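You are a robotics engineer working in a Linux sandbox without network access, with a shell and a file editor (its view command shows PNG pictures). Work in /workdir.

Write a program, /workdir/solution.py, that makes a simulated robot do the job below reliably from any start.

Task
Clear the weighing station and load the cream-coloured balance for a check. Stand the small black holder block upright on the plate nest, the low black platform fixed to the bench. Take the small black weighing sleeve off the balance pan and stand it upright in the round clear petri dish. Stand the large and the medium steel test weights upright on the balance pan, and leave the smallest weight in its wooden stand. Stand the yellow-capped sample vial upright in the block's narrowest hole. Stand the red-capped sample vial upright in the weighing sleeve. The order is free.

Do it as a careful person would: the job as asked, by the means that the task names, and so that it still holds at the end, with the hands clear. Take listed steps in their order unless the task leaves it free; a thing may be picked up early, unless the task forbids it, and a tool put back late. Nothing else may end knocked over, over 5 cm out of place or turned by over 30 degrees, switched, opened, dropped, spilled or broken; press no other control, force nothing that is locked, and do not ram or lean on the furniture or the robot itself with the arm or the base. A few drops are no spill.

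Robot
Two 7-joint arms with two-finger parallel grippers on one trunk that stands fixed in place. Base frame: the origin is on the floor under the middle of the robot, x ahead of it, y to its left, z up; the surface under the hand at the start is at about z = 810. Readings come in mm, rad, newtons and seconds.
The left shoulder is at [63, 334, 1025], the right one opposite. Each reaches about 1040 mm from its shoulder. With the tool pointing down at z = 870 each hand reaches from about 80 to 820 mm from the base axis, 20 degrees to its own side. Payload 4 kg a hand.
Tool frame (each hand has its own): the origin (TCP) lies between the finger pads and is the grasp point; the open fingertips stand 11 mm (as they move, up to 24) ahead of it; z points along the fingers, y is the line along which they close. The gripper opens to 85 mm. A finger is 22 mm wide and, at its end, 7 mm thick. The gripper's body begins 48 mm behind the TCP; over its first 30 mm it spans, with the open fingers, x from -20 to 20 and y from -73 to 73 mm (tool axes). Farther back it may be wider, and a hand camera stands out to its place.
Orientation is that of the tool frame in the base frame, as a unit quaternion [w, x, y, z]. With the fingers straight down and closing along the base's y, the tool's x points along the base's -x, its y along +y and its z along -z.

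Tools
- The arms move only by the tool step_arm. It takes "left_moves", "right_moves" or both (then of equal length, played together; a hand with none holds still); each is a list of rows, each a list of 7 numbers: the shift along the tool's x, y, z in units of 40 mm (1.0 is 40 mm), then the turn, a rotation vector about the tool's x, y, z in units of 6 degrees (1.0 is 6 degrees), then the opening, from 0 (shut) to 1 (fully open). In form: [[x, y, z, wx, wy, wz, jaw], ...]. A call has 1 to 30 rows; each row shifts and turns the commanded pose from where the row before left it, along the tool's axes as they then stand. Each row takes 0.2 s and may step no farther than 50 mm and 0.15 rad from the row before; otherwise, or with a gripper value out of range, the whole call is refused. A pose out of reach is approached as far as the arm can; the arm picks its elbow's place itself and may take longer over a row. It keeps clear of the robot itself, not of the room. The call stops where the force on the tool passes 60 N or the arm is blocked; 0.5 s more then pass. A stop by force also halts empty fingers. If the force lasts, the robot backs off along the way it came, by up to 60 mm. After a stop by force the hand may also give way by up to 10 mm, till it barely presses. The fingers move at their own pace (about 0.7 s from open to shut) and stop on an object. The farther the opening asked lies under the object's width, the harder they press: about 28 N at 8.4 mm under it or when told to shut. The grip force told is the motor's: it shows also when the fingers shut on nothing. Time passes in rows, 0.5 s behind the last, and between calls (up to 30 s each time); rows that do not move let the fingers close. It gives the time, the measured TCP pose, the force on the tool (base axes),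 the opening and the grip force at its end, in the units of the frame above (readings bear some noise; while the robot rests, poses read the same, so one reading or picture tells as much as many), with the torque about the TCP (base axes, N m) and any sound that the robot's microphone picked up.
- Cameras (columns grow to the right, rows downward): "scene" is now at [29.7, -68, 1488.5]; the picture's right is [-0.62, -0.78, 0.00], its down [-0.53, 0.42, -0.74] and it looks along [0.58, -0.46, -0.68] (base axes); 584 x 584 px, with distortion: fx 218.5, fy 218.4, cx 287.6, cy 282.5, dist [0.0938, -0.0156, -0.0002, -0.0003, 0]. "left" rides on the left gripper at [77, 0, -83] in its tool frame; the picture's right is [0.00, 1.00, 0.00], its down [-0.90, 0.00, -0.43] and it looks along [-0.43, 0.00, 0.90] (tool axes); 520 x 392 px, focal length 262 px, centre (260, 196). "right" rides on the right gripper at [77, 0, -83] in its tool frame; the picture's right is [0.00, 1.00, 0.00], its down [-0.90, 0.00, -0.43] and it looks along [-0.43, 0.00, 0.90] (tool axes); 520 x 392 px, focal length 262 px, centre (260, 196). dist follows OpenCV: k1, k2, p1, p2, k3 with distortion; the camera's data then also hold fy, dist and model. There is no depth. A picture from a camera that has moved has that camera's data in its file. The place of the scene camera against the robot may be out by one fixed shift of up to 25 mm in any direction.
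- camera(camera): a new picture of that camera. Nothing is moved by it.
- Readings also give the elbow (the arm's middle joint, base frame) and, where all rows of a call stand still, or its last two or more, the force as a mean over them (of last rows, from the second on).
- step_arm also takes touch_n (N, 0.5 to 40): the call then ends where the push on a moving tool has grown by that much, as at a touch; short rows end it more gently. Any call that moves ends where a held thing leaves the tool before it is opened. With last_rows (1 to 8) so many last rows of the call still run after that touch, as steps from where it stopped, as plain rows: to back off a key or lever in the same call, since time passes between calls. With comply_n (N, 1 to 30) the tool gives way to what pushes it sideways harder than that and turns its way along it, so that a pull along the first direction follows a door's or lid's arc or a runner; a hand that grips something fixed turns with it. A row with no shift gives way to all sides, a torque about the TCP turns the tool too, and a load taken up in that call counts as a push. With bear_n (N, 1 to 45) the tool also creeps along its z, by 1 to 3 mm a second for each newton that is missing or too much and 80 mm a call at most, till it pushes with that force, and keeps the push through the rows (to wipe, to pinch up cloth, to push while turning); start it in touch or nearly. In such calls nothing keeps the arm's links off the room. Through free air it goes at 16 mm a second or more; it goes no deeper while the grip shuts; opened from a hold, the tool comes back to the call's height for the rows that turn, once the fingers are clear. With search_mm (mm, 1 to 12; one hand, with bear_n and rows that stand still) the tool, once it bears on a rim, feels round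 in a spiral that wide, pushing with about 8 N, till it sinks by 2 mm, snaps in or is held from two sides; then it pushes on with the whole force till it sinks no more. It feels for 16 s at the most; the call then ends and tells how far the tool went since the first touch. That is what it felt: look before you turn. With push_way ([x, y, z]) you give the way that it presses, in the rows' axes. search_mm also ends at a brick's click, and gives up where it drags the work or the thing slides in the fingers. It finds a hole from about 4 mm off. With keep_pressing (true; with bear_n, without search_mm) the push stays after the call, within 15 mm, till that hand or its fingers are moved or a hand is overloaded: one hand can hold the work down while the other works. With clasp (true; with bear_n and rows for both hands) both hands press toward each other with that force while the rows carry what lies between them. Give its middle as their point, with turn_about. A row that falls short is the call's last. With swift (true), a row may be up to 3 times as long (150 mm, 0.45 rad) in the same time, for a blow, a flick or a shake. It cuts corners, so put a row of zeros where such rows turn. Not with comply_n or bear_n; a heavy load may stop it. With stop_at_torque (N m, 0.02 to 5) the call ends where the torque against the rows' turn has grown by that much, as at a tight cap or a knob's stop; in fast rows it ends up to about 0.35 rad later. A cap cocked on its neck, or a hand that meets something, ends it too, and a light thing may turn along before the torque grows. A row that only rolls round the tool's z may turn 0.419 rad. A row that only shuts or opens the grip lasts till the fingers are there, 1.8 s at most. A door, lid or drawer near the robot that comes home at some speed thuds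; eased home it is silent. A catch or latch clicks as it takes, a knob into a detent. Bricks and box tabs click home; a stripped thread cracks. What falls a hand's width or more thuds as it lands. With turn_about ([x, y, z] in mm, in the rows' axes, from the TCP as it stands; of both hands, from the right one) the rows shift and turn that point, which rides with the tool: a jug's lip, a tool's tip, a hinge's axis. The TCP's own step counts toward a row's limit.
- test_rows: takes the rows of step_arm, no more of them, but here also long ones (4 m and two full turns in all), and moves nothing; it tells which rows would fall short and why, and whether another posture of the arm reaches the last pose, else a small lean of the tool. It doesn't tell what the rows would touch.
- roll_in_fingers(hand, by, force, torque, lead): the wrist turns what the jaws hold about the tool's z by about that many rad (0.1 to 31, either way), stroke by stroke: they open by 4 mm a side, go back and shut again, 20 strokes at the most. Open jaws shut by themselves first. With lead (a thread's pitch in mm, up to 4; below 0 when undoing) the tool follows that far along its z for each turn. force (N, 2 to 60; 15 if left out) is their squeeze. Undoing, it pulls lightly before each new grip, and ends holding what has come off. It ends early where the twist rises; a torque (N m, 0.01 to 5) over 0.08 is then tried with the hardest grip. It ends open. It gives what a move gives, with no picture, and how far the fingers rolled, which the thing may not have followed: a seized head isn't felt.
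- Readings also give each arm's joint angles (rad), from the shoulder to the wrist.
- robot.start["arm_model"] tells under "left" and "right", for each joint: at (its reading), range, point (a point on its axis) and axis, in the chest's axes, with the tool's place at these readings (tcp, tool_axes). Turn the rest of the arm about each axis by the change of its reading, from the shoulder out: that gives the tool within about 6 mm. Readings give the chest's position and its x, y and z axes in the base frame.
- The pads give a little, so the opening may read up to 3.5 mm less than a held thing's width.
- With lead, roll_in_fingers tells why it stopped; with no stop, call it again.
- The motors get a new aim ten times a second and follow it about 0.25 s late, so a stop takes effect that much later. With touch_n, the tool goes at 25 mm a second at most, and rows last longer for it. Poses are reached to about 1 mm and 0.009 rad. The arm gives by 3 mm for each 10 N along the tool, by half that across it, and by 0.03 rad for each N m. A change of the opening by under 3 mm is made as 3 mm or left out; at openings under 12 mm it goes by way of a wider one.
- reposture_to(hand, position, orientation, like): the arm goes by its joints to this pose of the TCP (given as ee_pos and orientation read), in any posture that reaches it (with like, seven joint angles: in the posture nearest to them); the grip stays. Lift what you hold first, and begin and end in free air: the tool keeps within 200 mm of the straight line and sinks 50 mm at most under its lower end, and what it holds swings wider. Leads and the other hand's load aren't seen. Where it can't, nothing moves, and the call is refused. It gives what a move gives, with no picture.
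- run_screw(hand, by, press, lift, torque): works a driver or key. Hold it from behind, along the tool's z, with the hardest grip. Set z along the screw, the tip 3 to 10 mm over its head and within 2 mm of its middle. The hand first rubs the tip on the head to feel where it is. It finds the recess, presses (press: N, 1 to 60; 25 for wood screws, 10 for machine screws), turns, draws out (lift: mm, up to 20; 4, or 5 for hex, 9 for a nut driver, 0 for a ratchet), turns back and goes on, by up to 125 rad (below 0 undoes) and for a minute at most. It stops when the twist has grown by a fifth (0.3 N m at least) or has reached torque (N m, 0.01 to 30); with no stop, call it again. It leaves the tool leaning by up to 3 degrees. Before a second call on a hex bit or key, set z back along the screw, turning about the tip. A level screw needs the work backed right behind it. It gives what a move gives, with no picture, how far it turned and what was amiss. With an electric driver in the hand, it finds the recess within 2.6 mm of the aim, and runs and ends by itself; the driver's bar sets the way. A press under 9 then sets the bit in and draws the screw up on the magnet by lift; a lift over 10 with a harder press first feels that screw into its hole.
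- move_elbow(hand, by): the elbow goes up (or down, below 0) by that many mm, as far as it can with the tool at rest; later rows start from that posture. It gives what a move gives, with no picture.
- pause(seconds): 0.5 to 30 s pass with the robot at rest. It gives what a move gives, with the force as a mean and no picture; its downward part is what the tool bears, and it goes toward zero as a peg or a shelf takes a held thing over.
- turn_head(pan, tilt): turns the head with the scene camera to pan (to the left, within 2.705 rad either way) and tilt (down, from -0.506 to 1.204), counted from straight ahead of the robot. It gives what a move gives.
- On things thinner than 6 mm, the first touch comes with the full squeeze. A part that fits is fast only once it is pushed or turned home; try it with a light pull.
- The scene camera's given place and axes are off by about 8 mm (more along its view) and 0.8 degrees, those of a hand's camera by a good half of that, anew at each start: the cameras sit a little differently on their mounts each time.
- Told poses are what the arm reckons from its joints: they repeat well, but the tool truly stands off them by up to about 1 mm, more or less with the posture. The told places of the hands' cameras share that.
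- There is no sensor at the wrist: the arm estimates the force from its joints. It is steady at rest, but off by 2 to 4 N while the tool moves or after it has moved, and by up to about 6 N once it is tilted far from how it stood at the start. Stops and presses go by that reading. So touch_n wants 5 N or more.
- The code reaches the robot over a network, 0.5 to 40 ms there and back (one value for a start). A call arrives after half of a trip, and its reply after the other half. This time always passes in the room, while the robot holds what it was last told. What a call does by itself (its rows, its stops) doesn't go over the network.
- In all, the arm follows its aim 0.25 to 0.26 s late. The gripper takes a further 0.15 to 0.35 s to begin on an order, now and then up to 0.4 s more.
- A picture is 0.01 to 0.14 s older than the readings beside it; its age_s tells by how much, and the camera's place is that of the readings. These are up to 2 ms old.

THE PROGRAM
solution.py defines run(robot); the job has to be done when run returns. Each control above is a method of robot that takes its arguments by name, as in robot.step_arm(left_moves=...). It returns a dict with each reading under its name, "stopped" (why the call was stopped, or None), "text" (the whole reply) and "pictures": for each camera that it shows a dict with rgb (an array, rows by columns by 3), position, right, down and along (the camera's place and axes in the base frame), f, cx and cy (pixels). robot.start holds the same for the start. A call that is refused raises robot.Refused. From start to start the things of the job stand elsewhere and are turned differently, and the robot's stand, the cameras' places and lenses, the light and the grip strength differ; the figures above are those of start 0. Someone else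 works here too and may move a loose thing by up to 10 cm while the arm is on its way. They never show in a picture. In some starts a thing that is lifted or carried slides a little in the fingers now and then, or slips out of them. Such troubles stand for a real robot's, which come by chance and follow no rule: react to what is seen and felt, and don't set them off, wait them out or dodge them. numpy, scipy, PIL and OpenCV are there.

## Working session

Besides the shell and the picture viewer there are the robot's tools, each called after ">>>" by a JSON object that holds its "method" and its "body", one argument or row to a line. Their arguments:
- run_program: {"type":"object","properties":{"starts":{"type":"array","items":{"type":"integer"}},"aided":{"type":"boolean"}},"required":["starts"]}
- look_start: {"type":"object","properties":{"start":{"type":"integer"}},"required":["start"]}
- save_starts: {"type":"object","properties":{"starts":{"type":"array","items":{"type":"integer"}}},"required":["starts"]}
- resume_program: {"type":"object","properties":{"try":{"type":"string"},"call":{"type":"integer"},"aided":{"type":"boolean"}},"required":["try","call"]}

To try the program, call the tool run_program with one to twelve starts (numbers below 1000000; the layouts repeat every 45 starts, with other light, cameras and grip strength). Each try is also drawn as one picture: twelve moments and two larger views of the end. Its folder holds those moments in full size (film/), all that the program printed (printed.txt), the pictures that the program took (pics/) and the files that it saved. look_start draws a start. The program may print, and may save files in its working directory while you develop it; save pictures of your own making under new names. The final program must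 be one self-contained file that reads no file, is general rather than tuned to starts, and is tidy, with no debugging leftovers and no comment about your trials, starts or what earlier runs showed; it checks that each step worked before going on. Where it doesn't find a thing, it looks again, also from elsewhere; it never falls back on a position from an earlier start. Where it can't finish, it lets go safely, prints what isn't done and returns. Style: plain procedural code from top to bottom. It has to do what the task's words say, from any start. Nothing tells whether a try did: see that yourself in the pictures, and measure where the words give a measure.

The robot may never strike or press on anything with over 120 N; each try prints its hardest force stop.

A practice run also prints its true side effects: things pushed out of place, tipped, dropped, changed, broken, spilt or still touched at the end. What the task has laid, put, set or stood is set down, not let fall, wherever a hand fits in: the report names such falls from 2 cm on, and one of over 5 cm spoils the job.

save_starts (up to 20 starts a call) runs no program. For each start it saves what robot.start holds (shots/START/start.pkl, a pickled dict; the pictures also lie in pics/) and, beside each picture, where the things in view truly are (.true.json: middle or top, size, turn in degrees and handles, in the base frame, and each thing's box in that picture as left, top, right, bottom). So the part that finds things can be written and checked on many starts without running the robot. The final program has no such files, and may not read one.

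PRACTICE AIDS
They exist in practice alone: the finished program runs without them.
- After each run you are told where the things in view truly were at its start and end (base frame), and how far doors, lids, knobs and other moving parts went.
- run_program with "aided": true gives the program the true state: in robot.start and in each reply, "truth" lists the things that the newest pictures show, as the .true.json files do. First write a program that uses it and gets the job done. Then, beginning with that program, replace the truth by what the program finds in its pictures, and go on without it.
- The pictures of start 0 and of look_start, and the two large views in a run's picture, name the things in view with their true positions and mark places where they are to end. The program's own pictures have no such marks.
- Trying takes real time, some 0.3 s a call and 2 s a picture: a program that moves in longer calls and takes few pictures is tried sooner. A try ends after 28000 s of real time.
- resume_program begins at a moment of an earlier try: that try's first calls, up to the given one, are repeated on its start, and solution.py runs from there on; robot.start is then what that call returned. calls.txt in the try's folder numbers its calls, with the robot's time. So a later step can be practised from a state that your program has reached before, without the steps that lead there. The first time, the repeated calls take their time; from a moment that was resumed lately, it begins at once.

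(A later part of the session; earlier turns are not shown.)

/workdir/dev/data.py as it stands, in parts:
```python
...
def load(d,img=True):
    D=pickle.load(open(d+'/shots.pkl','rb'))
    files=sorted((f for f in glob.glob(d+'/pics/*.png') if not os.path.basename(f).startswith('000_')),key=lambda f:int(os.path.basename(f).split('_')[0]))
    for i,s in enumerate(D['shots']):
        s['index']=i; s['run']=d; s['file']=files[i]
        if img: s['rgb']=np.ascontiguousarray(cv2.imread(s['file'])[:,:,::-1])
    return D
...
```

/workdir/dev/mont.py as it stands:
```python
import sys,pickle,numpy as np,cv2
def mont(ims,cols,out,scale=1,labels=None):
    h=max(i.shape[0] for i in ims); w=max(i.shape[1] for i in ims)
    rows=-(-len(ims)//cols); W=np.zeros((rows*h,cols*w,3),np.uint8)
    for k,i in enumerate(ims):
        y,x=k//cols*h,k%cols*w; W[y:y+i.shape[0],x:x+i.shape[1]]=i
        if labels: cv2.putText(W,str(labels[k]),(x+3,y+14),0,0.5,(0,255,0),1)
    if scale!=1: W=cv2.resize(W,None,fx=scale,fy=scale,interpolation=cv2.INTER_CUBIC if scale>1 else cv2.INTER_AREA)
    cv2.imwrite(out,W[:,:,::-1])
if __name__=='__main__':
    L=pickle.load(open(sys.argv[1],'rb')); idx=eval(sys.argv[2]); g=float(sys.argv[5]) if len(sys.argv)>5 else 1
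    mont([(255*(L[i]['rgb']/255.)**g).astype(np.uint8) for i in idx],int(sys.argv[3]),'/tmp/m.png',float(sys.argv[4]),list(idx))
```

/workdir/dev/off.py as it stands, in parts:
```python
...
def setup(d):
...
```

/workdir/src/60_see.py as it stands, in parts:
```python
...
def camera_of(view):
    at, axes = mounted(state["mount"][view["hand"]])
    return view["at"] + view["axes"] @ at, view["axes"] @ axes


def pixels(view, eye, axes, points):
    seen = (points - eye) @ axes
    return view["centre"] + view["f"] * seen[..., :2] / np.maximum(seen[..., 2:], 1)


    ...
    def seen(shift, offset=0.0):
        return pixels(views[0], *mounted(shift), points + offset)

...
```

View /tmp/m.png

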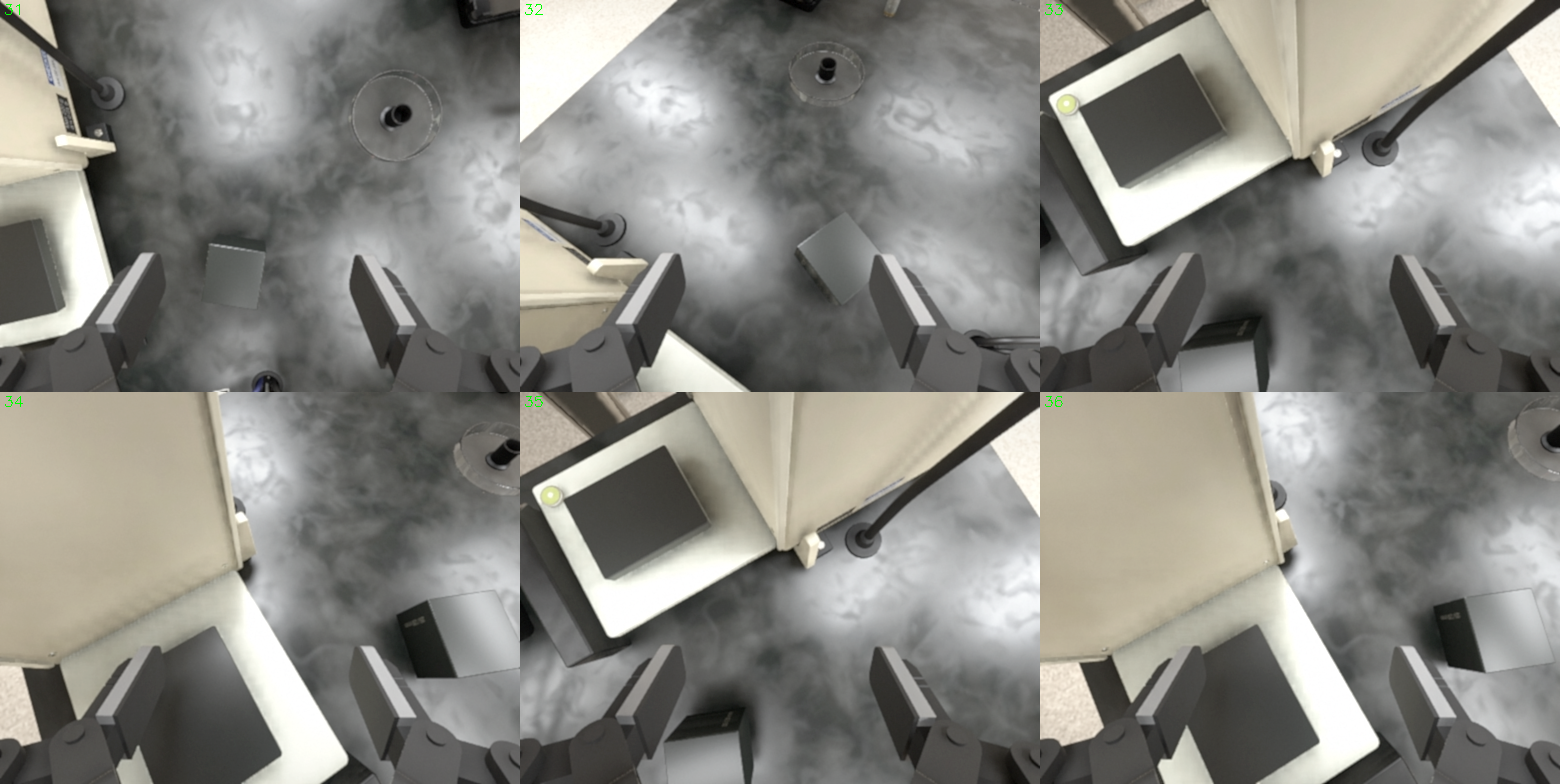

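```bash
cd /workdir; cat dev/data.py; cat dev/exp_lay.py; cat > dev/lyblock.py <<'EOF'
exec(open('/workdir/dev/off.py').read())
ims=[];lab=[]
for d in sorted(glob.glob('/workdir/runs/0*_start*')):
    if not os.path.exists(d+'/shots.pkl'): continue
    P=pickle.load(open(d+'/shots.pkl','rb'))
    ly=[i for i,s in enumerate(P['shots']) if any(t['name']=='vial holder block' and t.get('tilt',0)>60 for t in s.get('truth') or []) and not s.get('held')]
    if not ly: continue
    print(d,len(ly),[t for t in P['shots'][ly[-1]]['truth'] if t['name'] in('vial holder block','holder block narrow hole')])
EOF
python3 dev/lyblock.py
```

```text
import pickle,glob,numpy as np,cv2,os
def load(d,img=True):
    D=pickle.load(open(d+'/shots.pkl','rb'))
    files=sorted((f for f in glob.glob(d+'/pics/*.png') if not os.path.basename(f).startswith('000_')),key=lambda f:int(os.path.basename(f).split('_')[0]))
    for i,s in enumerate(D['shots']):
        s['index']=i; s['run']=d; s['file']=files[i]
        if img: s['rgb']=np.ascontiguousarray(cv2.imread(s['file'])[:,:,::-1])
    return D
KEY={'block':'vial holder block','sleeve':'weighing sleeve','large weight':'hundred gram test weight','medium weight':'fifty gram test weight','red vial':'sample vial','yellow vial':'sample vial'}
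def inhand(d):
    D=load(d,False); last=None; out=[]
    for s in D['shots']:
        if s['held']:
            c=[t for t in s['truth'] if t['name']==KEY[s['held']]]
            if not c: continue
            t=min(c,key=lambda t:np.linalg.norm(np.array(t.get('centre',t.get('top')))-s['at']))
            o=s['axes'].T@(np.array(t.get('centre',t.get('top')))-s['at'])
            if last is None or last[0]!=s['held']: last=(s['held'],o)
            if np.linalg.norm(o-last[1])>1.9 or t.get('tilt',0)>1: out.append((s['index'],s['held'],np.round(o-last[1],1).tolist(),t.get('tilt')))
        else: last=None
    return out
if __name__=='__main__':
    import sys
    for d in sys.argv[1:]: print(d,inhand(d)[:12])

_find_everything = find_everything
def find_everything():
    _find_everything(); seed = int(abs(state["bench"][0]) + abs(state["bench"][1]) + abs(state["things"]["dish"]["at"][0])); rng = np.random.default_rng(seed)
    for name in [LAY[i] for i in rng.permutation(len(LAY))[:3]]:
        if name not in state["things"]: continue
        G = [dict(g, place_tilt=g["tilt"] - 90, final=False) for g in picks(name, state["things"][name]) if 54 <= g["tilt"] <= 70]
        if not G: continue
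        r, hh = SHAPES[name]["radius"], SHAPES[name]["height"]
        for g in G: g["place_hold"] = g["hold"] + axes_of(0, g["tilt"]).T @ [0, 0, hh / 2] + axes_of(0, g["place_tilt"]).T @ [0, 0, -r - 12]
        free = free_spots(name, from_bench([100, 280, 0])); plan = best_place(name, G, list(free[rng.permutation(min(len(free), 24))[:2]]))
        if not np.isfinite(plan["cost"]) or not pick_up(name, plan): note("skip", name); continue
        h = plan["hand"]; place = plan["place"] + [0, 0, 0, rng.uniform(-90, 90), 0]
        if strain(h, place) > 0.9 or clearance(h, place[None], 30)[0] < 3: place = plan["place"]
        if not travel(h, shifted(place, 25)): note("no way", name)
        touch_down(h, place[2] - 30); set_fingers(h, plan["gap"]); state["held"] = None; move(h, shifted(pose_now(h), 35), step=8)
        v = look(h); t = min([t for t in v["truth"] if t["name"] == KEY[name]], key=lambda t: apart(t.get("centre", t.get("top")), v["at"]))
        note("laid", name, t); p = np.array(t.get("centre", t.get("top")), float)
        state["things"][name] = dict(at=np.r_[p[:2], BENCH_Z], turn=0, lying=True); forget(name); find_lost()
LAY = ["sleeve", "red vial", "yellow vial", "large weight", "medium weight"]
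/workdir/runs/015_start11 19 [{'name': 'vial holder block', 'centre': [597.0, -545.0, 835.0], 'size': [46.0, 51.0, 53.0], 'yaw': 169.0, 'tilt': 90, 'foot_top_z': [810.0, 861.0]}, {'name': 'holder block narrow hole', 'top': [610.0, -546.0, 822.0], 'size': [16.0, 16.0], 'yaw': 169.0}]
/workdir/runs/015_start23 19 [{'name': 'vial holder block', 'centre': [498.0, -695.0, 833.0], 'size': [46.0, 51.0, 53.0], 'yaw': 57.0, 'tilt': 90, 'foot_top_z': [810.0, 856.0]}, {'name': 'holder block narrow hole', 'top': [488.0, -685.0, 845.0], 'size': [16.0, 16.0], 'yaw': 57.0}]
/workdir/runs/015_start6 19 [{'name': 'vial holder block', 'centre': [544.0, 747.0, 835.0], 'size': [46.0, 51.0, 53.0], 'yaw': -149.0, 'tilt': 90, 'foot_top_z': [810.0, 861.0]}]
/workdir/runs/023_start26 149 [{'name': 'vial holder block', 'centre': [593.0, -435.0, 833.0], 'size': [46.0, 51.0, 53.0], 'yaw': 66.0, 'tilt': 90, 'foot_top_z': [810.0, 856.0]}, {'name': 'holder block narrow hole', 'top': [600.0, -423.0, 820.0], 'size': [16.0, 16.0], 'yaw': 66.0}]
```

```bash
cd /workdir; cat > dev/lyblock.py <<'EOF'
exec(open('/workdir/dev/off.py').read())
ims=[];lab=[]
for d in sys.argv[1:]:
    V=setup('/workdir/runs/'+d); seen=[]
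    for v in V:
        c=[t for t in v['truth'] or [] if t['name']=='vial holder block' and t.get('tilt',0)>60]
        if not c or v['held']: continue
        p=np.array(c[0]['centre']); eye,axes=camera_of(v); uv=pixels(v,eye,axes,p); dist=np.linalg.norm(eye-p)
        if not(30<uv[0]<490 and 30<uv[1]<360) or dist>330 or any(np.linalg.norm(eye-e)<40 for e in seen): continue
        el=np.degrees(np.arcsin((eye-p)[2]/dist))
        if el>68: continue
        seen.append(eye); k=110/(50*v['f']/((p-eye)@axes[:,2]))
        im=cv2.warpAffine(v['rgb'],np.array([[k,0,110-k*uv[0]],[0,k,110-k*uv[1]]]),(220,220),flags=cv2.INTER_CUBIC)
        ims.append((255*(im/255.)**.55).astype(np.uint8)); lab.append('%d a%d e%d'%(v['index'],np.degrees(np.arctan2(*(eye-p)[1::-1])),el))
mont(ims[:35],7,'/tmp/m.png',1,lab[:35])
EOF
python3 dev/lyblock.py 023_start26 015_start11 015_start23 015_start6
```

```text
(no output)
```

View /tmp/m.png

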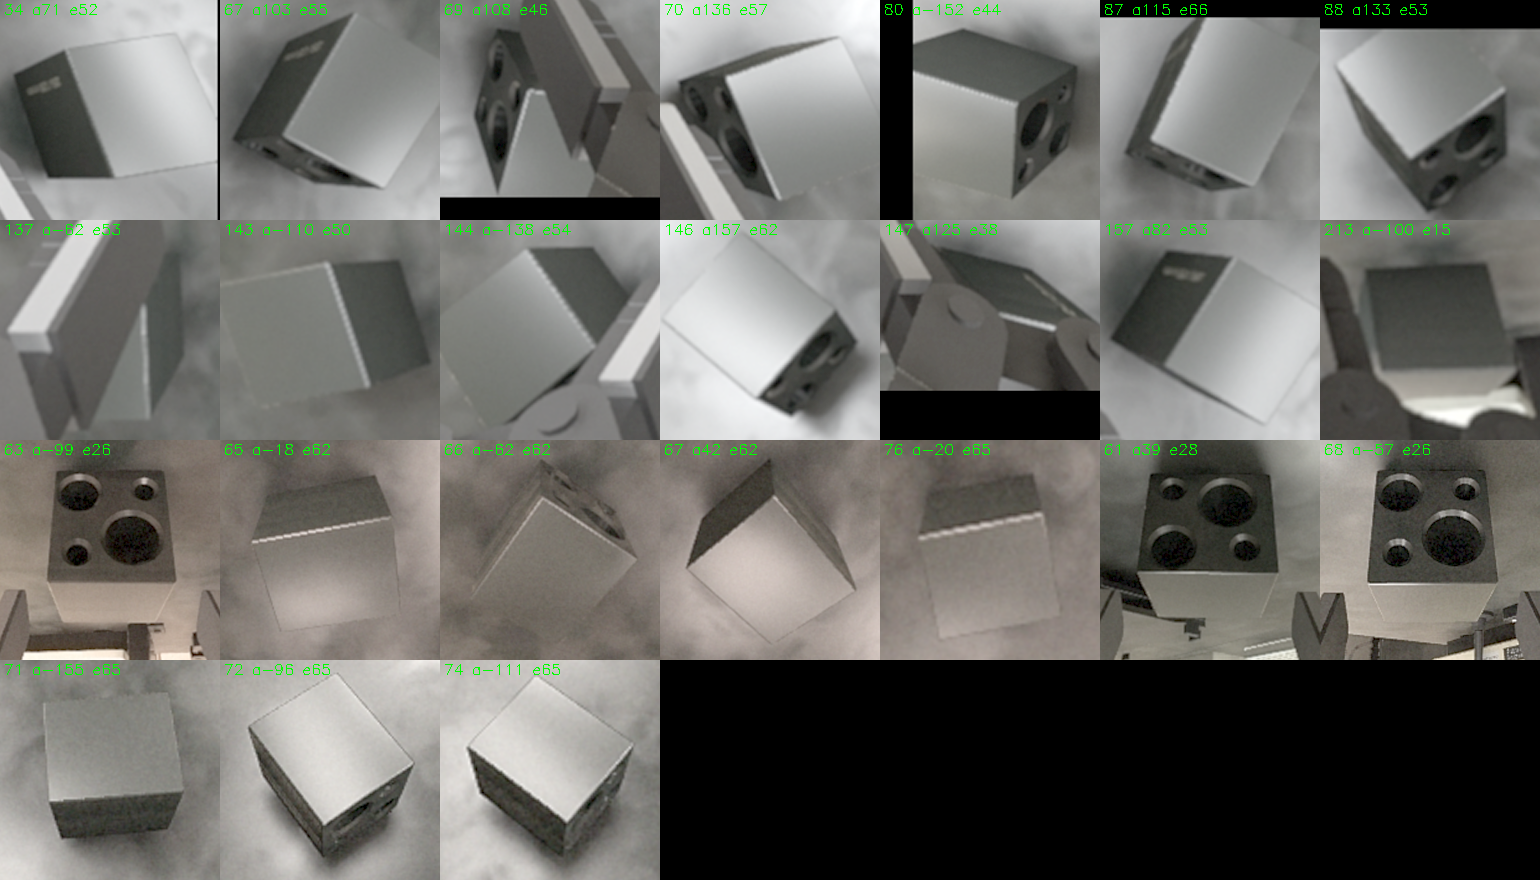

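```bash
cd /workdir; wc -l src/*; cat src/10_head.py src/20_room.py src/30_plan.py
```

```text
  114 src/10_head.py
  173 src/20_room.py
  228 src/30_plan.py
  148 src/40_move.py
   67 src/50_look.py
  103 src/60_see.py
  196 src/70_find.py
  177 src/80_search.py
  235 src/90_job.py
 1441 total
"""Clear the weighing station and load the balance.

Lengths are in mm and angles in degrees. A pose is (x, y, z, heading, tilt) of the TCP in the base
frame: the hand camera stands toward `heading`, and the fingers lean by `tilt` toward that side.
The bench frame has its origin under the middle of the plate nest and x along the nest's long side.
A loose thing is known by the point `at` on the surface under its middle, by its `turn` and by
whether it is `lying`; the top of a lying thing points toward `turn`.
"""
import cv2
import numpy as np
from scipy.optimize import least_squares
from scipy.spatial.transform import Rotation

SIDE = {"left": 1, "right": -1}
UPPER_ARM, FOREARM, HAND_LENGTH = 420.8, 314.4, 309.5
OPEN = 85.2
HIGH = 1200.0

BENCH_Z, DISH_Z, NEST_Z, BALANCE_Z, PAN_Z = 810.0, 814.0, 839.0, 856.0, 868.0
PAN = np.array([295.5, 463.0])
NARROW_HOLE = np.array([-12.4, 13.3])

# The station's equipment in the bench frame: x from, x to, y from, y to, bottom, top.
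FIXTURES = np.array([
    [-160, 700, -700, 582, 0, BENCH_Z],  # bench
    [-57, -19, 436, 470, 0, 821],  # shaker: four feet, rail, body, rack, vials
    [111, 149, 436, 470, 0, 821],
    [-57, -19, 525, 562, 0, 821],
    [111, 149, 525, 562, 0, 821],
    [-39, 131, 451, 461, 0, 821],
    [-39, 131, 459, 542, 0, 905],
    [-27, 101, 449, 537, 898, 930],
    [-21, 95, 455, 531, 898, 951],
    [195, 226, 392, 534, 0, 860],  # balance: front bar, base, pan, tower, display, lugs
    [224, 366, 395, 531, 0, BALANCE_Z],
    [255.5, 335.5, 431, 495, 0, PAN_Z],
    [362, 530, 392, 535, 0, 1040],
    [385, 530, 388, 538, 0, 1105],
    [378, 402, 372, 555, 0, 872],
    [-64, 64, -43, 43, 0, NEST_Z],  # nest and its corner tabs
    [-70, -55, -47, -33, 0, 845],
    [-70, -55, 33, 47, 0, 845],
    [55, 70, -47, -33, 0, 845],
    [55, 70, 33, 47, 0, 845],
    [-27, 7, 81, 153, 0, 935],  # clamp, its jaws and vial, and the vial's cap on the bench
    [-20, 0, 96, 138, 0, 960],
    [-18, -2, 109, 125, 0, 986],
    [-69, -54, 270, 285, 0, 820],
    [425, 540, -75, 25, 0, 1090],  # plate hotel
    [225, 700, 660, 810, 0, 970],  # barrier posts and belt
    [-620, -268, -132, 68, 0, 900],  # control box
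    [-51, 80, -288, -199, 0, 826],  # well plate and tube rack
    [-213, -85, -278, -188, 0, 862],
], float)

# The clamp's hoses, the shaker's lead and the balance's cord: a radius and points along them.
CABLES = [
    (10, [(-17, 155, 853), (-17, 185, 853), (0, 212, 846), (45, 240, 833), (90, 270, 820), (108, 283, 813)]),
    (7, [(108, 283, 815), (102, 340, 820), (112, 370, 830), (148, 430, 874), (152, 464, 880), (133, 467, 878)]),
    (10, [(445, 369, 815), (505, 380, 1075)]),
]

# Radius and height of each loose thing, its width in the fingers, and how far over its foot they
# end: as a rule, and where room is short.
SHAPES = {
    "dish": dict(radius=44.0, height=14.0),
    "block": dict(radius=33.0, height=53.0, width=51.0, grips=(25.0, 36.0)),
    "red vial": dict(radius=7.5, height=46.0, width=15.0, grips=(26.0, 17.0)),
    "yellow vial": dict(radius=7.5, height=46.0, width=15.0, grips=(31.0, 17.0)),
    "large weight": dict(radius=11.0, height=39.0, width=22.0, grips=(8.0, 15.0)),
    "medium weight": dict(radius=9.0, height=30.0, width=18.0, grips=(6.0, 12.0)),
    "sleeve": dict(radius=12.5, height=22.0, width=19.5, grips=(7.0, 12.0)),
}
BLOCK_HALF = np.array([23.0, 25.5])

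# What each thing is to stand in, how far its floor lies over its foot, and how deep it is.
HOLDERS = {"sleeve": ("dish", 4.0, 0.0), "red vial": ("sleeve", 3.0, 17.0), "yellow vial": ("block", 25.0, 28.0)}

state = {}


def wrap(angle, period=360.0):
    return (angle + period / 2) % period - period / 2


def unit(vectors):
    return vectors / np.maximum(np.linalg.norm(vectors, axis=-1, keepdims=True), 1e-9)


def apart(first, second):
    """Level distance between points."""
    return np.linalg.norm(np.asarray(first)[..., :2] - np.asarray(second)[..., :2], axis=-1)


def turned(points, angle):
    """Points (x, y, ...) turned about the vertical."""
    points = np.array(points, float)
    c, s = np.cos(np.radians(angle)), np.sin(np.radians(angle))
    points[..., :2] = points[..., :2] @ np.array([[c, s], [-s, c]])
    return points


def from_bench(points):
    points = turned(points, state["bench"][2])
    points[..., :2] += state["bench"][:2]
    return points


def to_bench(points):
    points = np.array(points, float)
    points[..., :2] -= state["bench"][:2]
    return turned(points, -state["bench"][2])


# ---------------------------------------------------------------- the arm and the room around it

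def axes_of(heading, tilt):
    h, t = np.broadcast_arrays(np.radians(heading), np.radians(tilt))
    x = np.stack([np.cos(t) * np.cos(h), np.cos(t) * np.sin(h), np.sin(t)], -1)
    z = np.stack([np.sin(t) * np.cos(h), np.sin(t) * np.sin(h), -np.cos(t)], -1)
    return np.stack([x, np.cross(z, x), z], -1)


def shoulder(hand):
    return np.array([60.0, 330.0 * SIDE[hand], 1025.0])


def bearing(hand, points):
    offset = np.asarray(points)[..., :2] - shoulder(hand)[:2]
    return np.degrees(np.arctan2(offset[..., 1], offset[..., 0]))


def unwound(hand, poses):
    """The same poses with the heading that the wrist reaches without passing its stop."""
    poses = np.array(poses, float)
    poses[..., 3] = bearing(hand, poses) + wrap(poses[..., 3] - bearing(hand, poses))
    return poses


def angle_about(axis, start, end):
    return np.arctan2((np.cross(start, end) * axis).sum(-1), (start * end).sum(-1))


def posture(hand, poses):
    """Elbow, wrist and joint angles of the arm that holds these poses with its elbow up."""
    axes = axes_of(poses[..., 3], poses[..., 4])
    tool = axes[..., 2]
    wrist = poses[..., :3] - HAND_LENGTH * tool
    line = wrist - shoulder(hand)
    span = np.clip(np.linalg.norm(line, axis=-1, keepdims=True), 120, UPPER_ARM + FOREARM - 0.1)
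    line = unit(line)
    up = unit([0, 0, 1] - line * line[..., 2:])
    along = (UPPER_ARM ** 2 - FOREARM ** 2 + span ** 2) / (2 * span)
    upper = along * line + np.sqrt(UPPER_ARM ** 2 - along ** 2) * up
    elbow = shoulder(hand) + upper
    fore, hinge = unit(wrist - elbow), np.cross(up, line)
    bend = unit(np.cross(fore, tool))
    side = SIDE[hand]
    joints = np.stack([-side * np.radians(bearing(hand, wrist)),
                       angle_about(hinge, np.array([0, 0, 1.0]), unit(upper)),
                       np.zeros(line.shape[:-1]),
                       angle_about(hinge, unit(upper), fore),
                       side * angle_about(fore, hinge, bend),
                       angle_about(bend, fore, tool),
                       side * angle_about(tool, bend, -axes[..., 1])], -1)
    return elbow, wrist, joints


def strain(hand, poses):
    """0 for an easy posture, 1 at the end of what the arm can do."""
    elbow, wrist, joints = posture(hand, poses)
    span, line = np.linalg.norm(wrist - shoulder(hand), axis=-1), unit(wrist - shoulder(hand))
    hand_angle, forearm_angle = (np.arccos(np.clip((unit(part) * line).sum(-1), -1, 1)) for part in (poses[..., :3] - wrist, wrist - elbow))
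    least_bend = hand_angle - forearm_angle  # wherever the elbow swings; at 0 the wrist may flip over
    roll, bend, spin = np.abs(np.moveaxis(joints[..., 4:], -1, 0))
    spin = np.where(roll < 2, spin, np.radians(abs(poses[..., 3] - bearing(hand, poses))) + 1.5)
    return np.max([0 * span, (span - 640) / 94.5, (380 - span) / 95, (260 - apart(poses, shoulder(hand))) / 90,
                   (0.3 - joints[..., 1]) / 0.25,
                   (0.5 - least_bend) / 0.55, (bend - 1.7) / 0.25, (roll - 1.2) / 2.1, (spin - 1.6) / 1.1,
                   abs(poses[..., 3] - bearing(hand, poses)) / 40 - 3,
                   (-SIDE[hand] * bearing(hand, wrist) - 55) / 30,
                   (SIDE[hand] * bearing(hand, wrist) - 100) / 30], axis=0)


def fingertip(gap):
    return np.sqrt(57.4 ** 2 - (gap / 2 - 5.6) ** 2) - 32.9


def hand_balls(gap):
    """Balls (x, y, z, radius) in the tool frame that cover the hand."""
    y, tip = gap / 2, fingertip(gap)
    pivot = np.array([0, y + 25.5, tip - 51, 8])
    knuckle = np.array([0, 55 + gap / 12, -63 - gap / 3.6, 9])
    quarter = np.array([[7.5, y + 3.3, tip - 3.5, 3.5], [7, y + 4, tip - 13, 4.2], [6, y + 5.5, tip - 26, 5.5],
                        [6, y + 9, tip - 40, 8], [12, y / 2 + 9, tip / 2 - 62, 9], [0, 20, -76, 22],
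                        pivot, knuckle, (pivot + knuckle) / 2])
    half = np.vstack([quarter, quarter[:5] * [-1, 1, 1, 1], [[62, 22, -158, 28], [-36, 10, -103, 22]]])
    middle = [[83, 0, -97, 26], [50, 0, -100, 24], [0, 0, -103, 42], [0, 0, -140, 40], [0, 0, -180, 40],
              [0, 0, -220, 44], [0, 0, -262, 50], [0, 0, -HAND_LENGTH, 58]]
    return np.vstack([half, half * [1, -1, 1, 1], middle])


def corners_of(name, thing):
    """Points around both ends of a loose thing."""
    radius, height = SHAPES[name]["radius"], SHAPES[name]["height"]
    points = np.array([turned([radius, 0, z], angle) for z in (0, height) for angle in range(0, 360, 45)])
    if name == "block":
        points[:, :2] = np.clip(1.1 * points[:, :2], -BLOCK_HALF, BLOCK_HALF)
    if thing["lying"]:
        points = points[:, ::-1] + [-height / 2, 0, radius]
    return thing["at"] + turned(points, thing["turn"])


def fixed_solids():
    """Rows of (x, y, half x, half y, bottom, top, ring, rounding) in the bench frame."""
    rows = [[(x0 + x1) / 2, (y0 + y1) / 2, (x1 - x0) / 2, (y1 - y0) / 2, bottom, top, 0, 0]
            for x0, x1, y0, y1, bottom, top in FIXTURES]
    for radius, points in CABLES:
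        for start, end in zip(points, points[1:]):
            for x, y, z in np.linspace(start, end, 2 + int(apart(start, end) / 11))[1:]:
                rows.append([x, y, 0, 0, z - 45, z + radius, 0, radius])
    return np.array(rows)


FIXED_SOLIDS = fixed_solids()


def loose_solids(skip=None):
    rows = []
    for name, thing in state["things"].items():
        if name != skip:
            radius, height = SHAPES[name]["radius"], SHAPES[name]["height"]
            if thing["lying"]:
                radius, height = np.hypot(radius, height / 2), 2 * radius
            ring, rounding = (radius - 1, 1.0) if name == "dish" else (0.0, radius)
            rows.append([*to_bench(thing["at"])[:2], 0, 0, 0, thing["at"][2] + height, ring, rounding])
    return np.reshape(rows, (-1, 8))


def distance_to(solids, points, far=100.0):
    """How far the points are from the nearest solid, up to `far`."""
    points = to_bench(points).astype(np.float32)
    least = np.full(points.shape[:-1], far, np.float32)
    x, y, z = (points[..., i].copy() for i in range(3))
    low, high = points.reshape(-1, 3).min(0) - far, points.reshape(-1, 3).max(0) + far
    half = solids[:, 2:4] + solids[:, 6:].sum(1, keepdims=True)
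    near = (solids[:, :2] + half > low[:2]).all(1) & (solids[:, :2] - half < high[:2]).all(1) & (solids[:, 5] > low[2])
    for cx, cy, hx, hy, bottom, top, ring, rounding in solids[near].tolist():
        aside = np.sqrt(np.maximum(abs(x - cx) - hx, 0) ** 2 + np.maximum(abs(y - cy) - hy, 0) ** 2)
        aside = np.maximum(abs(aside - ring) - rounding, 0)
        least = np.minimum(least, np.sqrt(aside ** 2 + np.maximum(np.maximum(z - top, bottom - z), 0) ** 2))
    return least


def clearance(hand, poses, gap, skip=None, load=None):
    """Least free distance around the hand, the arm and the `load`, a set of points in the tool frame."""
    solids, balls = np.vstack([FIXED_SOLIDS, loose_solids(skip)]), hand_balls(gap)
    if load is not None:
        balls = np.vstack([balls, np.column_stack([load, np.zeros(len(load))])])
    centres = poses[:, None, :3] + balls[:, :3] @ axes_of(poses[:, 3], poses[:, 4]).swapaxes(1, 2)
    column = np.where(centres[..., 2] < 1150, apart(centres, shoulder(hand)) - 70, np.inf)
    least = (np.minimum(distance_to(solids, centres), column) - balls[:, 3]).min(1)
    elbow, wrist, _ = posture(hand, poses)
    forearm = elbow[:, None] + np.linspace(0, 0.85, 6)[:, None] * (wrist - elbow)[:, None]
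    return np.minimum(least, distance_to(solids, forearm).min(1) - 65)


def surface_under(points):
    """The points moved onto the surface below them; their z is nan where no loose thing can rest."""
    points = np.column_stack([points[:, :2], np.full(len(points), BENCH_Z)])
    x, y = to_bench(points).T[:2]
    for x0, x1, y0, y1, bottom, top in FIXTURES:
        points[(x > x0 + 2) & (x < x1 - 2) & (y > y0 + 2) & (y < y1 - 2) & (points[:, 2] < top) & (bottom == 0), 2] = top
    points[~np.isin(points[:, 2], [BENCH_Z, NEST_Z, BALANCE_Z, PAN_Z]), 2] = np.nan
    if "dish" in state["things"]:
        points[apart(points, state["things"]["dish"]["at"]) < 38, 2] = DISH_Z
    return points


def shifted(pose, up=0.0, back=0.0):
    pose = np.array(pose, float)
    pose[..., 2] += up
    pose[..., 0] -= back * np.cos(np.radians(pose[..., 3]))
    pose[..., 1] -= back * np.sin(np.radians(pose[..., 3]))
    return pose


# ---------------------------------------------------------------- choosing grips and paths

TILTS = (-30, -22, -10, 0, 10, 22, 30, 38, 46, 54, 62, 68, 74)
FINGER_LENGTH, FINGER_HALF, CORNER = 24.0, 11.0, 4.5


def poses_holding(hand, point, headings, tilt, hold):
    """Poses that bring `hold`, a point in the tool frame, to the given point; without headings, from all sides."""
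    headings = bearing(hand, point) + np.arange(-150, 151, 10.0) if headings is None else np.asarray(headings, float)
    at = point - axes_of(headings, tilt) @ hold
    return unwound(hand, np.concatenate([at, np.stack([headings, np.full_like(headings, tilt)], -1)], -1))


def standing_grips(name, thing, cramped):
    """Ways to hold a standing thing; where room is short, also off its middle or at another height."""
    usual, other = SHAPES[name]["grips"]
    headings = thing["turn"] + np.arange(0, 360, 90.0) if name == "block" else None
    grips = []
    for tilt in TILTS:
        s, c = np.sin(np.radians(tilt)), np.cos(np.radians(tilt))
        middle = FINGER_LENGTH / 2 * s
        by_corner = np.sign(tilt) * (FINGER_LENGTH * abs(s) + FINGER_HALF * c - CORNER)
        variants = [(middle, usual, 0.0)]
        for height, extra in ((usual, 0.0), ((usual + other) / 2, 0.3), (other, 0.5)) if cramped else ():
            if name == "block":
                variants += [(middle + aside, height, extra + abs(aside) / 15) for aside in (-12, 0, 12) if aside or extra]
                continue
            variants += [(middle, height, extra)] if extra else []
            if tilt and height + 2 * FINGER_HALF * abs(s) - CORNER * abs(s) / c < 0.66 * SHAPES[name]["height"]:
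                variants += [(by_corner, height, extra + 1.6), ((middle + by_corner) / 2, height, extra + 0.6)]
        for ahead, height, extra in variants:
            hold = axes_of(0, tilt).T @ [ahead, 0, -height - FINGER_LENGTH * c - FINGER_HALF * abs(s)]
            cost = min(((tilt - 34) / 35) ** 2 if "vial" in name else ((tilt - 25) / 45) ** 2, 2) + extra
            risk = 0 if "vial" not in name else np.inf if extra else 6 * (tilt < 10)
            grips.append(dict(headings=headings, tilt=tilt, hold=hold, place_tilt=tilt, place_hold=hold,
                              lying=False, cost=cost, risk=risk))
    return grips


def lying_grips(name, thing):
    """Ways to hold a lying thing: from its top's side to stand it up, else to lay it where there is room."""
    radius, height = SHAPES[name]["radius"], SHAPES[name]["height"]
    grips = []
    for way in (1, -1):
        for lean in (-46, -30, -15, 0, 14, 22, 30, 38, 46, 54, 62, 70):
            tilt, upright = -way * lean, lean >= 22
            axes = axes_of(0, tilt)
            along = FINGER_HALF * axes[0, 0] - 0.28 * height if upright else 0
            tool = np.array([way * along, 0, 2.5 + FINGER_HALF * abs(axes[2, 0])]) - FINGER_LENGTH * axes[:, 2]
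            hold, foot = -axes.T @ tool, axes.T @ ([-way * height / 2, 0, radius] - tool)
            grips.append(dict(headings=np.array([thing["turn"] + 90 - 90 * way]), tilt=tilt, hold=hold,
                              place_tilt=tilt + 90 * way * upright, place_hold=foot if upright else hold,
                              lying=not upright, cost=0 if upright else 5, risk=np.inf))
    return grips


def best_poses(hand, name, groups, gap):
    """From each group of poses around the thing, the one with most ease and room, and its cost."""
    poses = np.vstack(groups)
    hard = np.maximum(strain(hand, poses), strain(hand, shifted(poses, up=30)))
    costs, within = np.where(hard < 1, 2.5 * hard ** 3 + 30 * np.maximum(hard - 0.9, 0), np.inf), np.flatnonzero(hard < 1)
    for up, weight in ((0, 0), (6, 4), (35, 2)):
        if len(within):
            room = clearance(hand, shifted(poses[within], up), gap, name)
            costs[within] += weight * (np.clip(1 - room / 8, 0, 1) + np.clip(1 - room / 16, 0, 1) ** 2)
            costs[within] += np.where(room < -1, np.inf, 3 * np.maximum(1.5 - room, 0))
            within = within[room >= -1]
    costs += 0.1 * ((poses[:, 3] - bearing(hand, poses)) / 60) ** 2
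    for failed in state["failed"]:
        if failed["hand"] == hand:
            costs += 2 * ((apart(poses, failed["pose"]) < 40) & (abs(poses[:, 3:] - failed["pose"][3:]).max(1) < 15))
    best, first = [], 0
    for group in groups:
        i = first + costs[first:first + len(group)].argmin()
        best.append((poses[i], costs[i]))
        first += len(group)
    return best


def picks(name, thing, cramped=False):
    """The grips that can be had on a thing, the cheapest first."""
    grips = lying_grips(name, thing) if thing["lying"] else standing_grips(name, thing, cramped)
    gap, found = SHAPES[name]["width"] + (9 if cramped else 14), []
    for hand in SIDE:
        groups = [poses_holding(hand, thing["at"], grip["headings"], grip["tilt"], grip["hold"]) for grip in grips]
        for grip, (pose, cost) in zip(grips, best_poses(hand, name, groups, gap)):
            if np.isfinite(cost):
                found.append(dict(grip, hand=hand, pick=pose, gap=gap, cost=grip["cost"] + cost))
    return sorted(found, key=lambda grip: grip["cost"])


def finishing(grips):
    """The grips with which the thing can go to its end place; the risk of missing that adds to their cost."""
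    return [dict(grip, cost=grip["cost"] + grip["risk"], final=True) for grip in grips if np.isfinite(grip["risk"])]


def best_place(name, grips, targets):
    """The cheapest plan that sets the thing down on one of the targets with one of the grips."""
    best = dict(cost=np.inf)
    for hand in SIDE:
        own = [grip for grip in grips if grip["hand"] == hand]
        for target in targets if own else []:
            groups = [poses_holding(hand, target, None, grip["place_tilt"], grip["place_hold"]) for grip in own]
            for grip, (pose, cost) in zip(own, best_poses(hand, name, groups, own[0]["gap"])):
                if grip["cost"] + cost < best["cost"]:
                    best = dict(grip, cost=grip["cost"] + cost, place=pose, target=target)
    return best


def seat(name):
    """Where the thing's foot belongs in its holder, as the holder stands now."""
    holder, floor, _ = HOLDERS[name]
    stand = state["things"][holder]
    return stand["at"] + turned(np.r_[NARROW_HOLE * (holder == "block"), floor], stand["turn"])


def in_place(name):
    things = state["things"]
    if name not in things or things[name]["lying"]:
        return False
    at = things[name]["at"]
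    if name in HOLDERS:
        return in_place(HOLDERS[name][0]) and apart(at, seat(name)) < (31 if name == "sleeve" else 5) and abs(at[2] - seat(name)[2]) < 5
    if name == "block":
        return at[2] == NEST_Z and (abs(to_bench(at)[:2]) < [32, 16]).all()
    return name == "dish" or at[2] == PAN_Z and (abs(to_bench(at)[:2] - PAN) < [30, 22]).all()


def targets(name):
    """Free places where the thing is to end."""
    if name in HOLDERS and not in_place(HOLDERS[name][0]):
        return [from_bench([0, 0, NEST_Z + 25])]
    if "vial" in name:
        return [seat(name)]
    if name == "sleeve":
        spots = seat(name) + [[0, 0, 0]]
    elif name == "block":
        spots = from_bench([[0, 0, NEST_Z]])
    else:
        crowded = any(thing["at"][2] == PAN_Z for other, thing in state["things"].items() if other != name)
        spots = from_bench([[*(PAN + (x, y)), PAN_Z] for x in ((-19, 19) if crowded else (17,)) for y in (-10, 10)])
    return list(spots[distance_to(loose_solids(name), spots) > SHAPES[name]["radius"] + 4])


def free_spots(name, near):
    """Places on the bench where the thing can stand well clear of everything, the nearest first."""
    x, y = np.meshgrid(np.arange(-100, 400, 50.0), np.arange(-130, 550, 50.0))
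    spots = surface_under(from_bench(np.column_stack([x.ravel(), y.ravel()])))
    spots = spots[(spots[:, 2] == BENCH_Z) & (apart(spots, near) > 30)]
    spots = spots[distance_to(np.vstack([FIXED_SOLIDS[1:], loose_solids(name)]), spots) > SHAPES[name]["radius"] + 45]
    return spots[apart(spots, near).argsort()]


def plan_carry(name):
    """The best way to bring a thing to its place: in one go, or first to a spot on the bench."""
    thing, goals = state["things"][name], targets(name)
    ready = name not in HOLDERS or in_place(HOLDERS[name][0])
    for cramped in (False, True):
        grips = picks(name, thing, cramped)
        best = best_place(name, finishing(grips), goals if ready else [])
        if best["cost"] < 3.5:
            return best
    few = [grip for hand in SIDE for grip in [grip for grip in grips if grip["hand"] == hand][:8]]
    for spot in free_spots(name, thing["at"]) if few and goals else []:
        detour = 2.5 + apart(spot, thing["at"]) / 300
        if grips[0]["cost"] + detour > best["cost"]:
            break
        first = best_place(name, few, [spot])
        if first["cost"] + detour < best["cost"]:
            turn = thing["turn"] + first["place"][3] - first["pick"][3]
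            second = best_place(name, finishing(picks(name, dict(at=spot, turn=turn, lying=False))), goals)
            if first["cost"] + detour + second["cost"] < best["cost"]:
                best = dict(first, cost=first["cost"] + detour + second["cost"], final=False)
    return best


def next_carry():
    """The thing to move next and its plan: first what lies or is hard to reach, then what is easiest."""
    things, choices = state["things"], []
    for name in [name for name in things if not in_place(name) and state["tries"][name] < 9]:
        urgent = things[name]["lying"] or min(apart(things[name]["at"], shoulder(hand)) for hand in SIDE) > 990
        waits = name in HOLDERS and not in_place(HOLDERS[name][0])
        waits |= "weight" in name and "sleeve" in things and things["sleeve"]["at"][2] == PAN_Z
        if urgent or not waits:
            plan = plan_carry(name)
            if np.isfinite(plan["cost"]):
                choices.append((plan["cost"] - 20 * urgent + 2 * state["tries"][name], name, plan))
    return min(choices, key=lambda choice: choice[0])[1:] if choices else (None, None)


def between(start, end, step, turn):
    change = np.abs(end - start)
    count = int(np.ceil(max(np.linalg.norm(change[:3]) / step, (change[3] + change[4]) / turn, 1)))
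    return np.linspace(start, end, count + 1)[1:]


def route(hand, start, goal, gap, load=None):
    """Corner poses of a low, free path that rises, crosses over the loose things and comes down."""
    ends = np.array([start, goal])
    hang = FINGER_LENGTH if load is None else -(axes_of(ends[:, 3], ends[:, 4]) @ load.T)[:, 2].min()
    floor = BENCH_Z + SHAPES["block"]["height"] + 14 + hang
    rng, options = np.random.default_rng(0), []
    for height in np.arange(floor, HIGH + 30, 20):
        options.append([np.r_[end[:2], max(end[2], height), end[3:]] for end in ends])
    for i in range(600):
        first, last = (np.r_[end[:2], max(end[2], rng.uniform(floor - 25, floor + 120)), end[3:]] for end in ends)
        via = first + (last - first) * rng.uniform(0.1, 0.9) + rng.normal(0, [130, 130, 0, 25, 12 * (load is None)])
        via[2] = rng.uniform(floor, HIGH + 20)
        options.append([shifted(first, back=i % 2 * rng.uniform(-30, 50)), via, shifted(last, back=i % 2 * rng.uniform(-30, 50))])

    def length(corners):
        steps = np.diff([start, *corners, goal], axis=0) * [1, 1, 1 if load is None else 3, 1, 1]
        return np.linalg.norm(steps, axis=1).sum() + 80 * len(corners)

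    at_ends, options = clearance(hand, ends, gap, load=load), sorted(options, key=length)
    for limit, margin in ((0.8, 22), (0.97, 14), (1.05, 8)):
        for corners in options:
            path = np.array([start, *corners, goal])
            poses = np.vstack([between(a, b, 15, 6) for a, b in zip(path, path[1:])])
            away = apart(poses[:, None], ends) + abs(poses[:, None, 3:] - ends[:, 3:]).sum(-1)
            if (strain(hand, poses) > np.maximum(limit, (strain(hand, ends) + 0.08 - away / 1500).max(1))).any():
                continue
            needed = np.minimum(margin, (np.minimum(0.8 * at_ends, 8) - 0.3 + 0.12 * away).min(1))
            if (clearance(hand, poses, gap, load=load) >= needed).all():
                return [pose for pose, before in zip(path[1:], path) if np.abs(pose - before).max() > 0.01]
    return None
```

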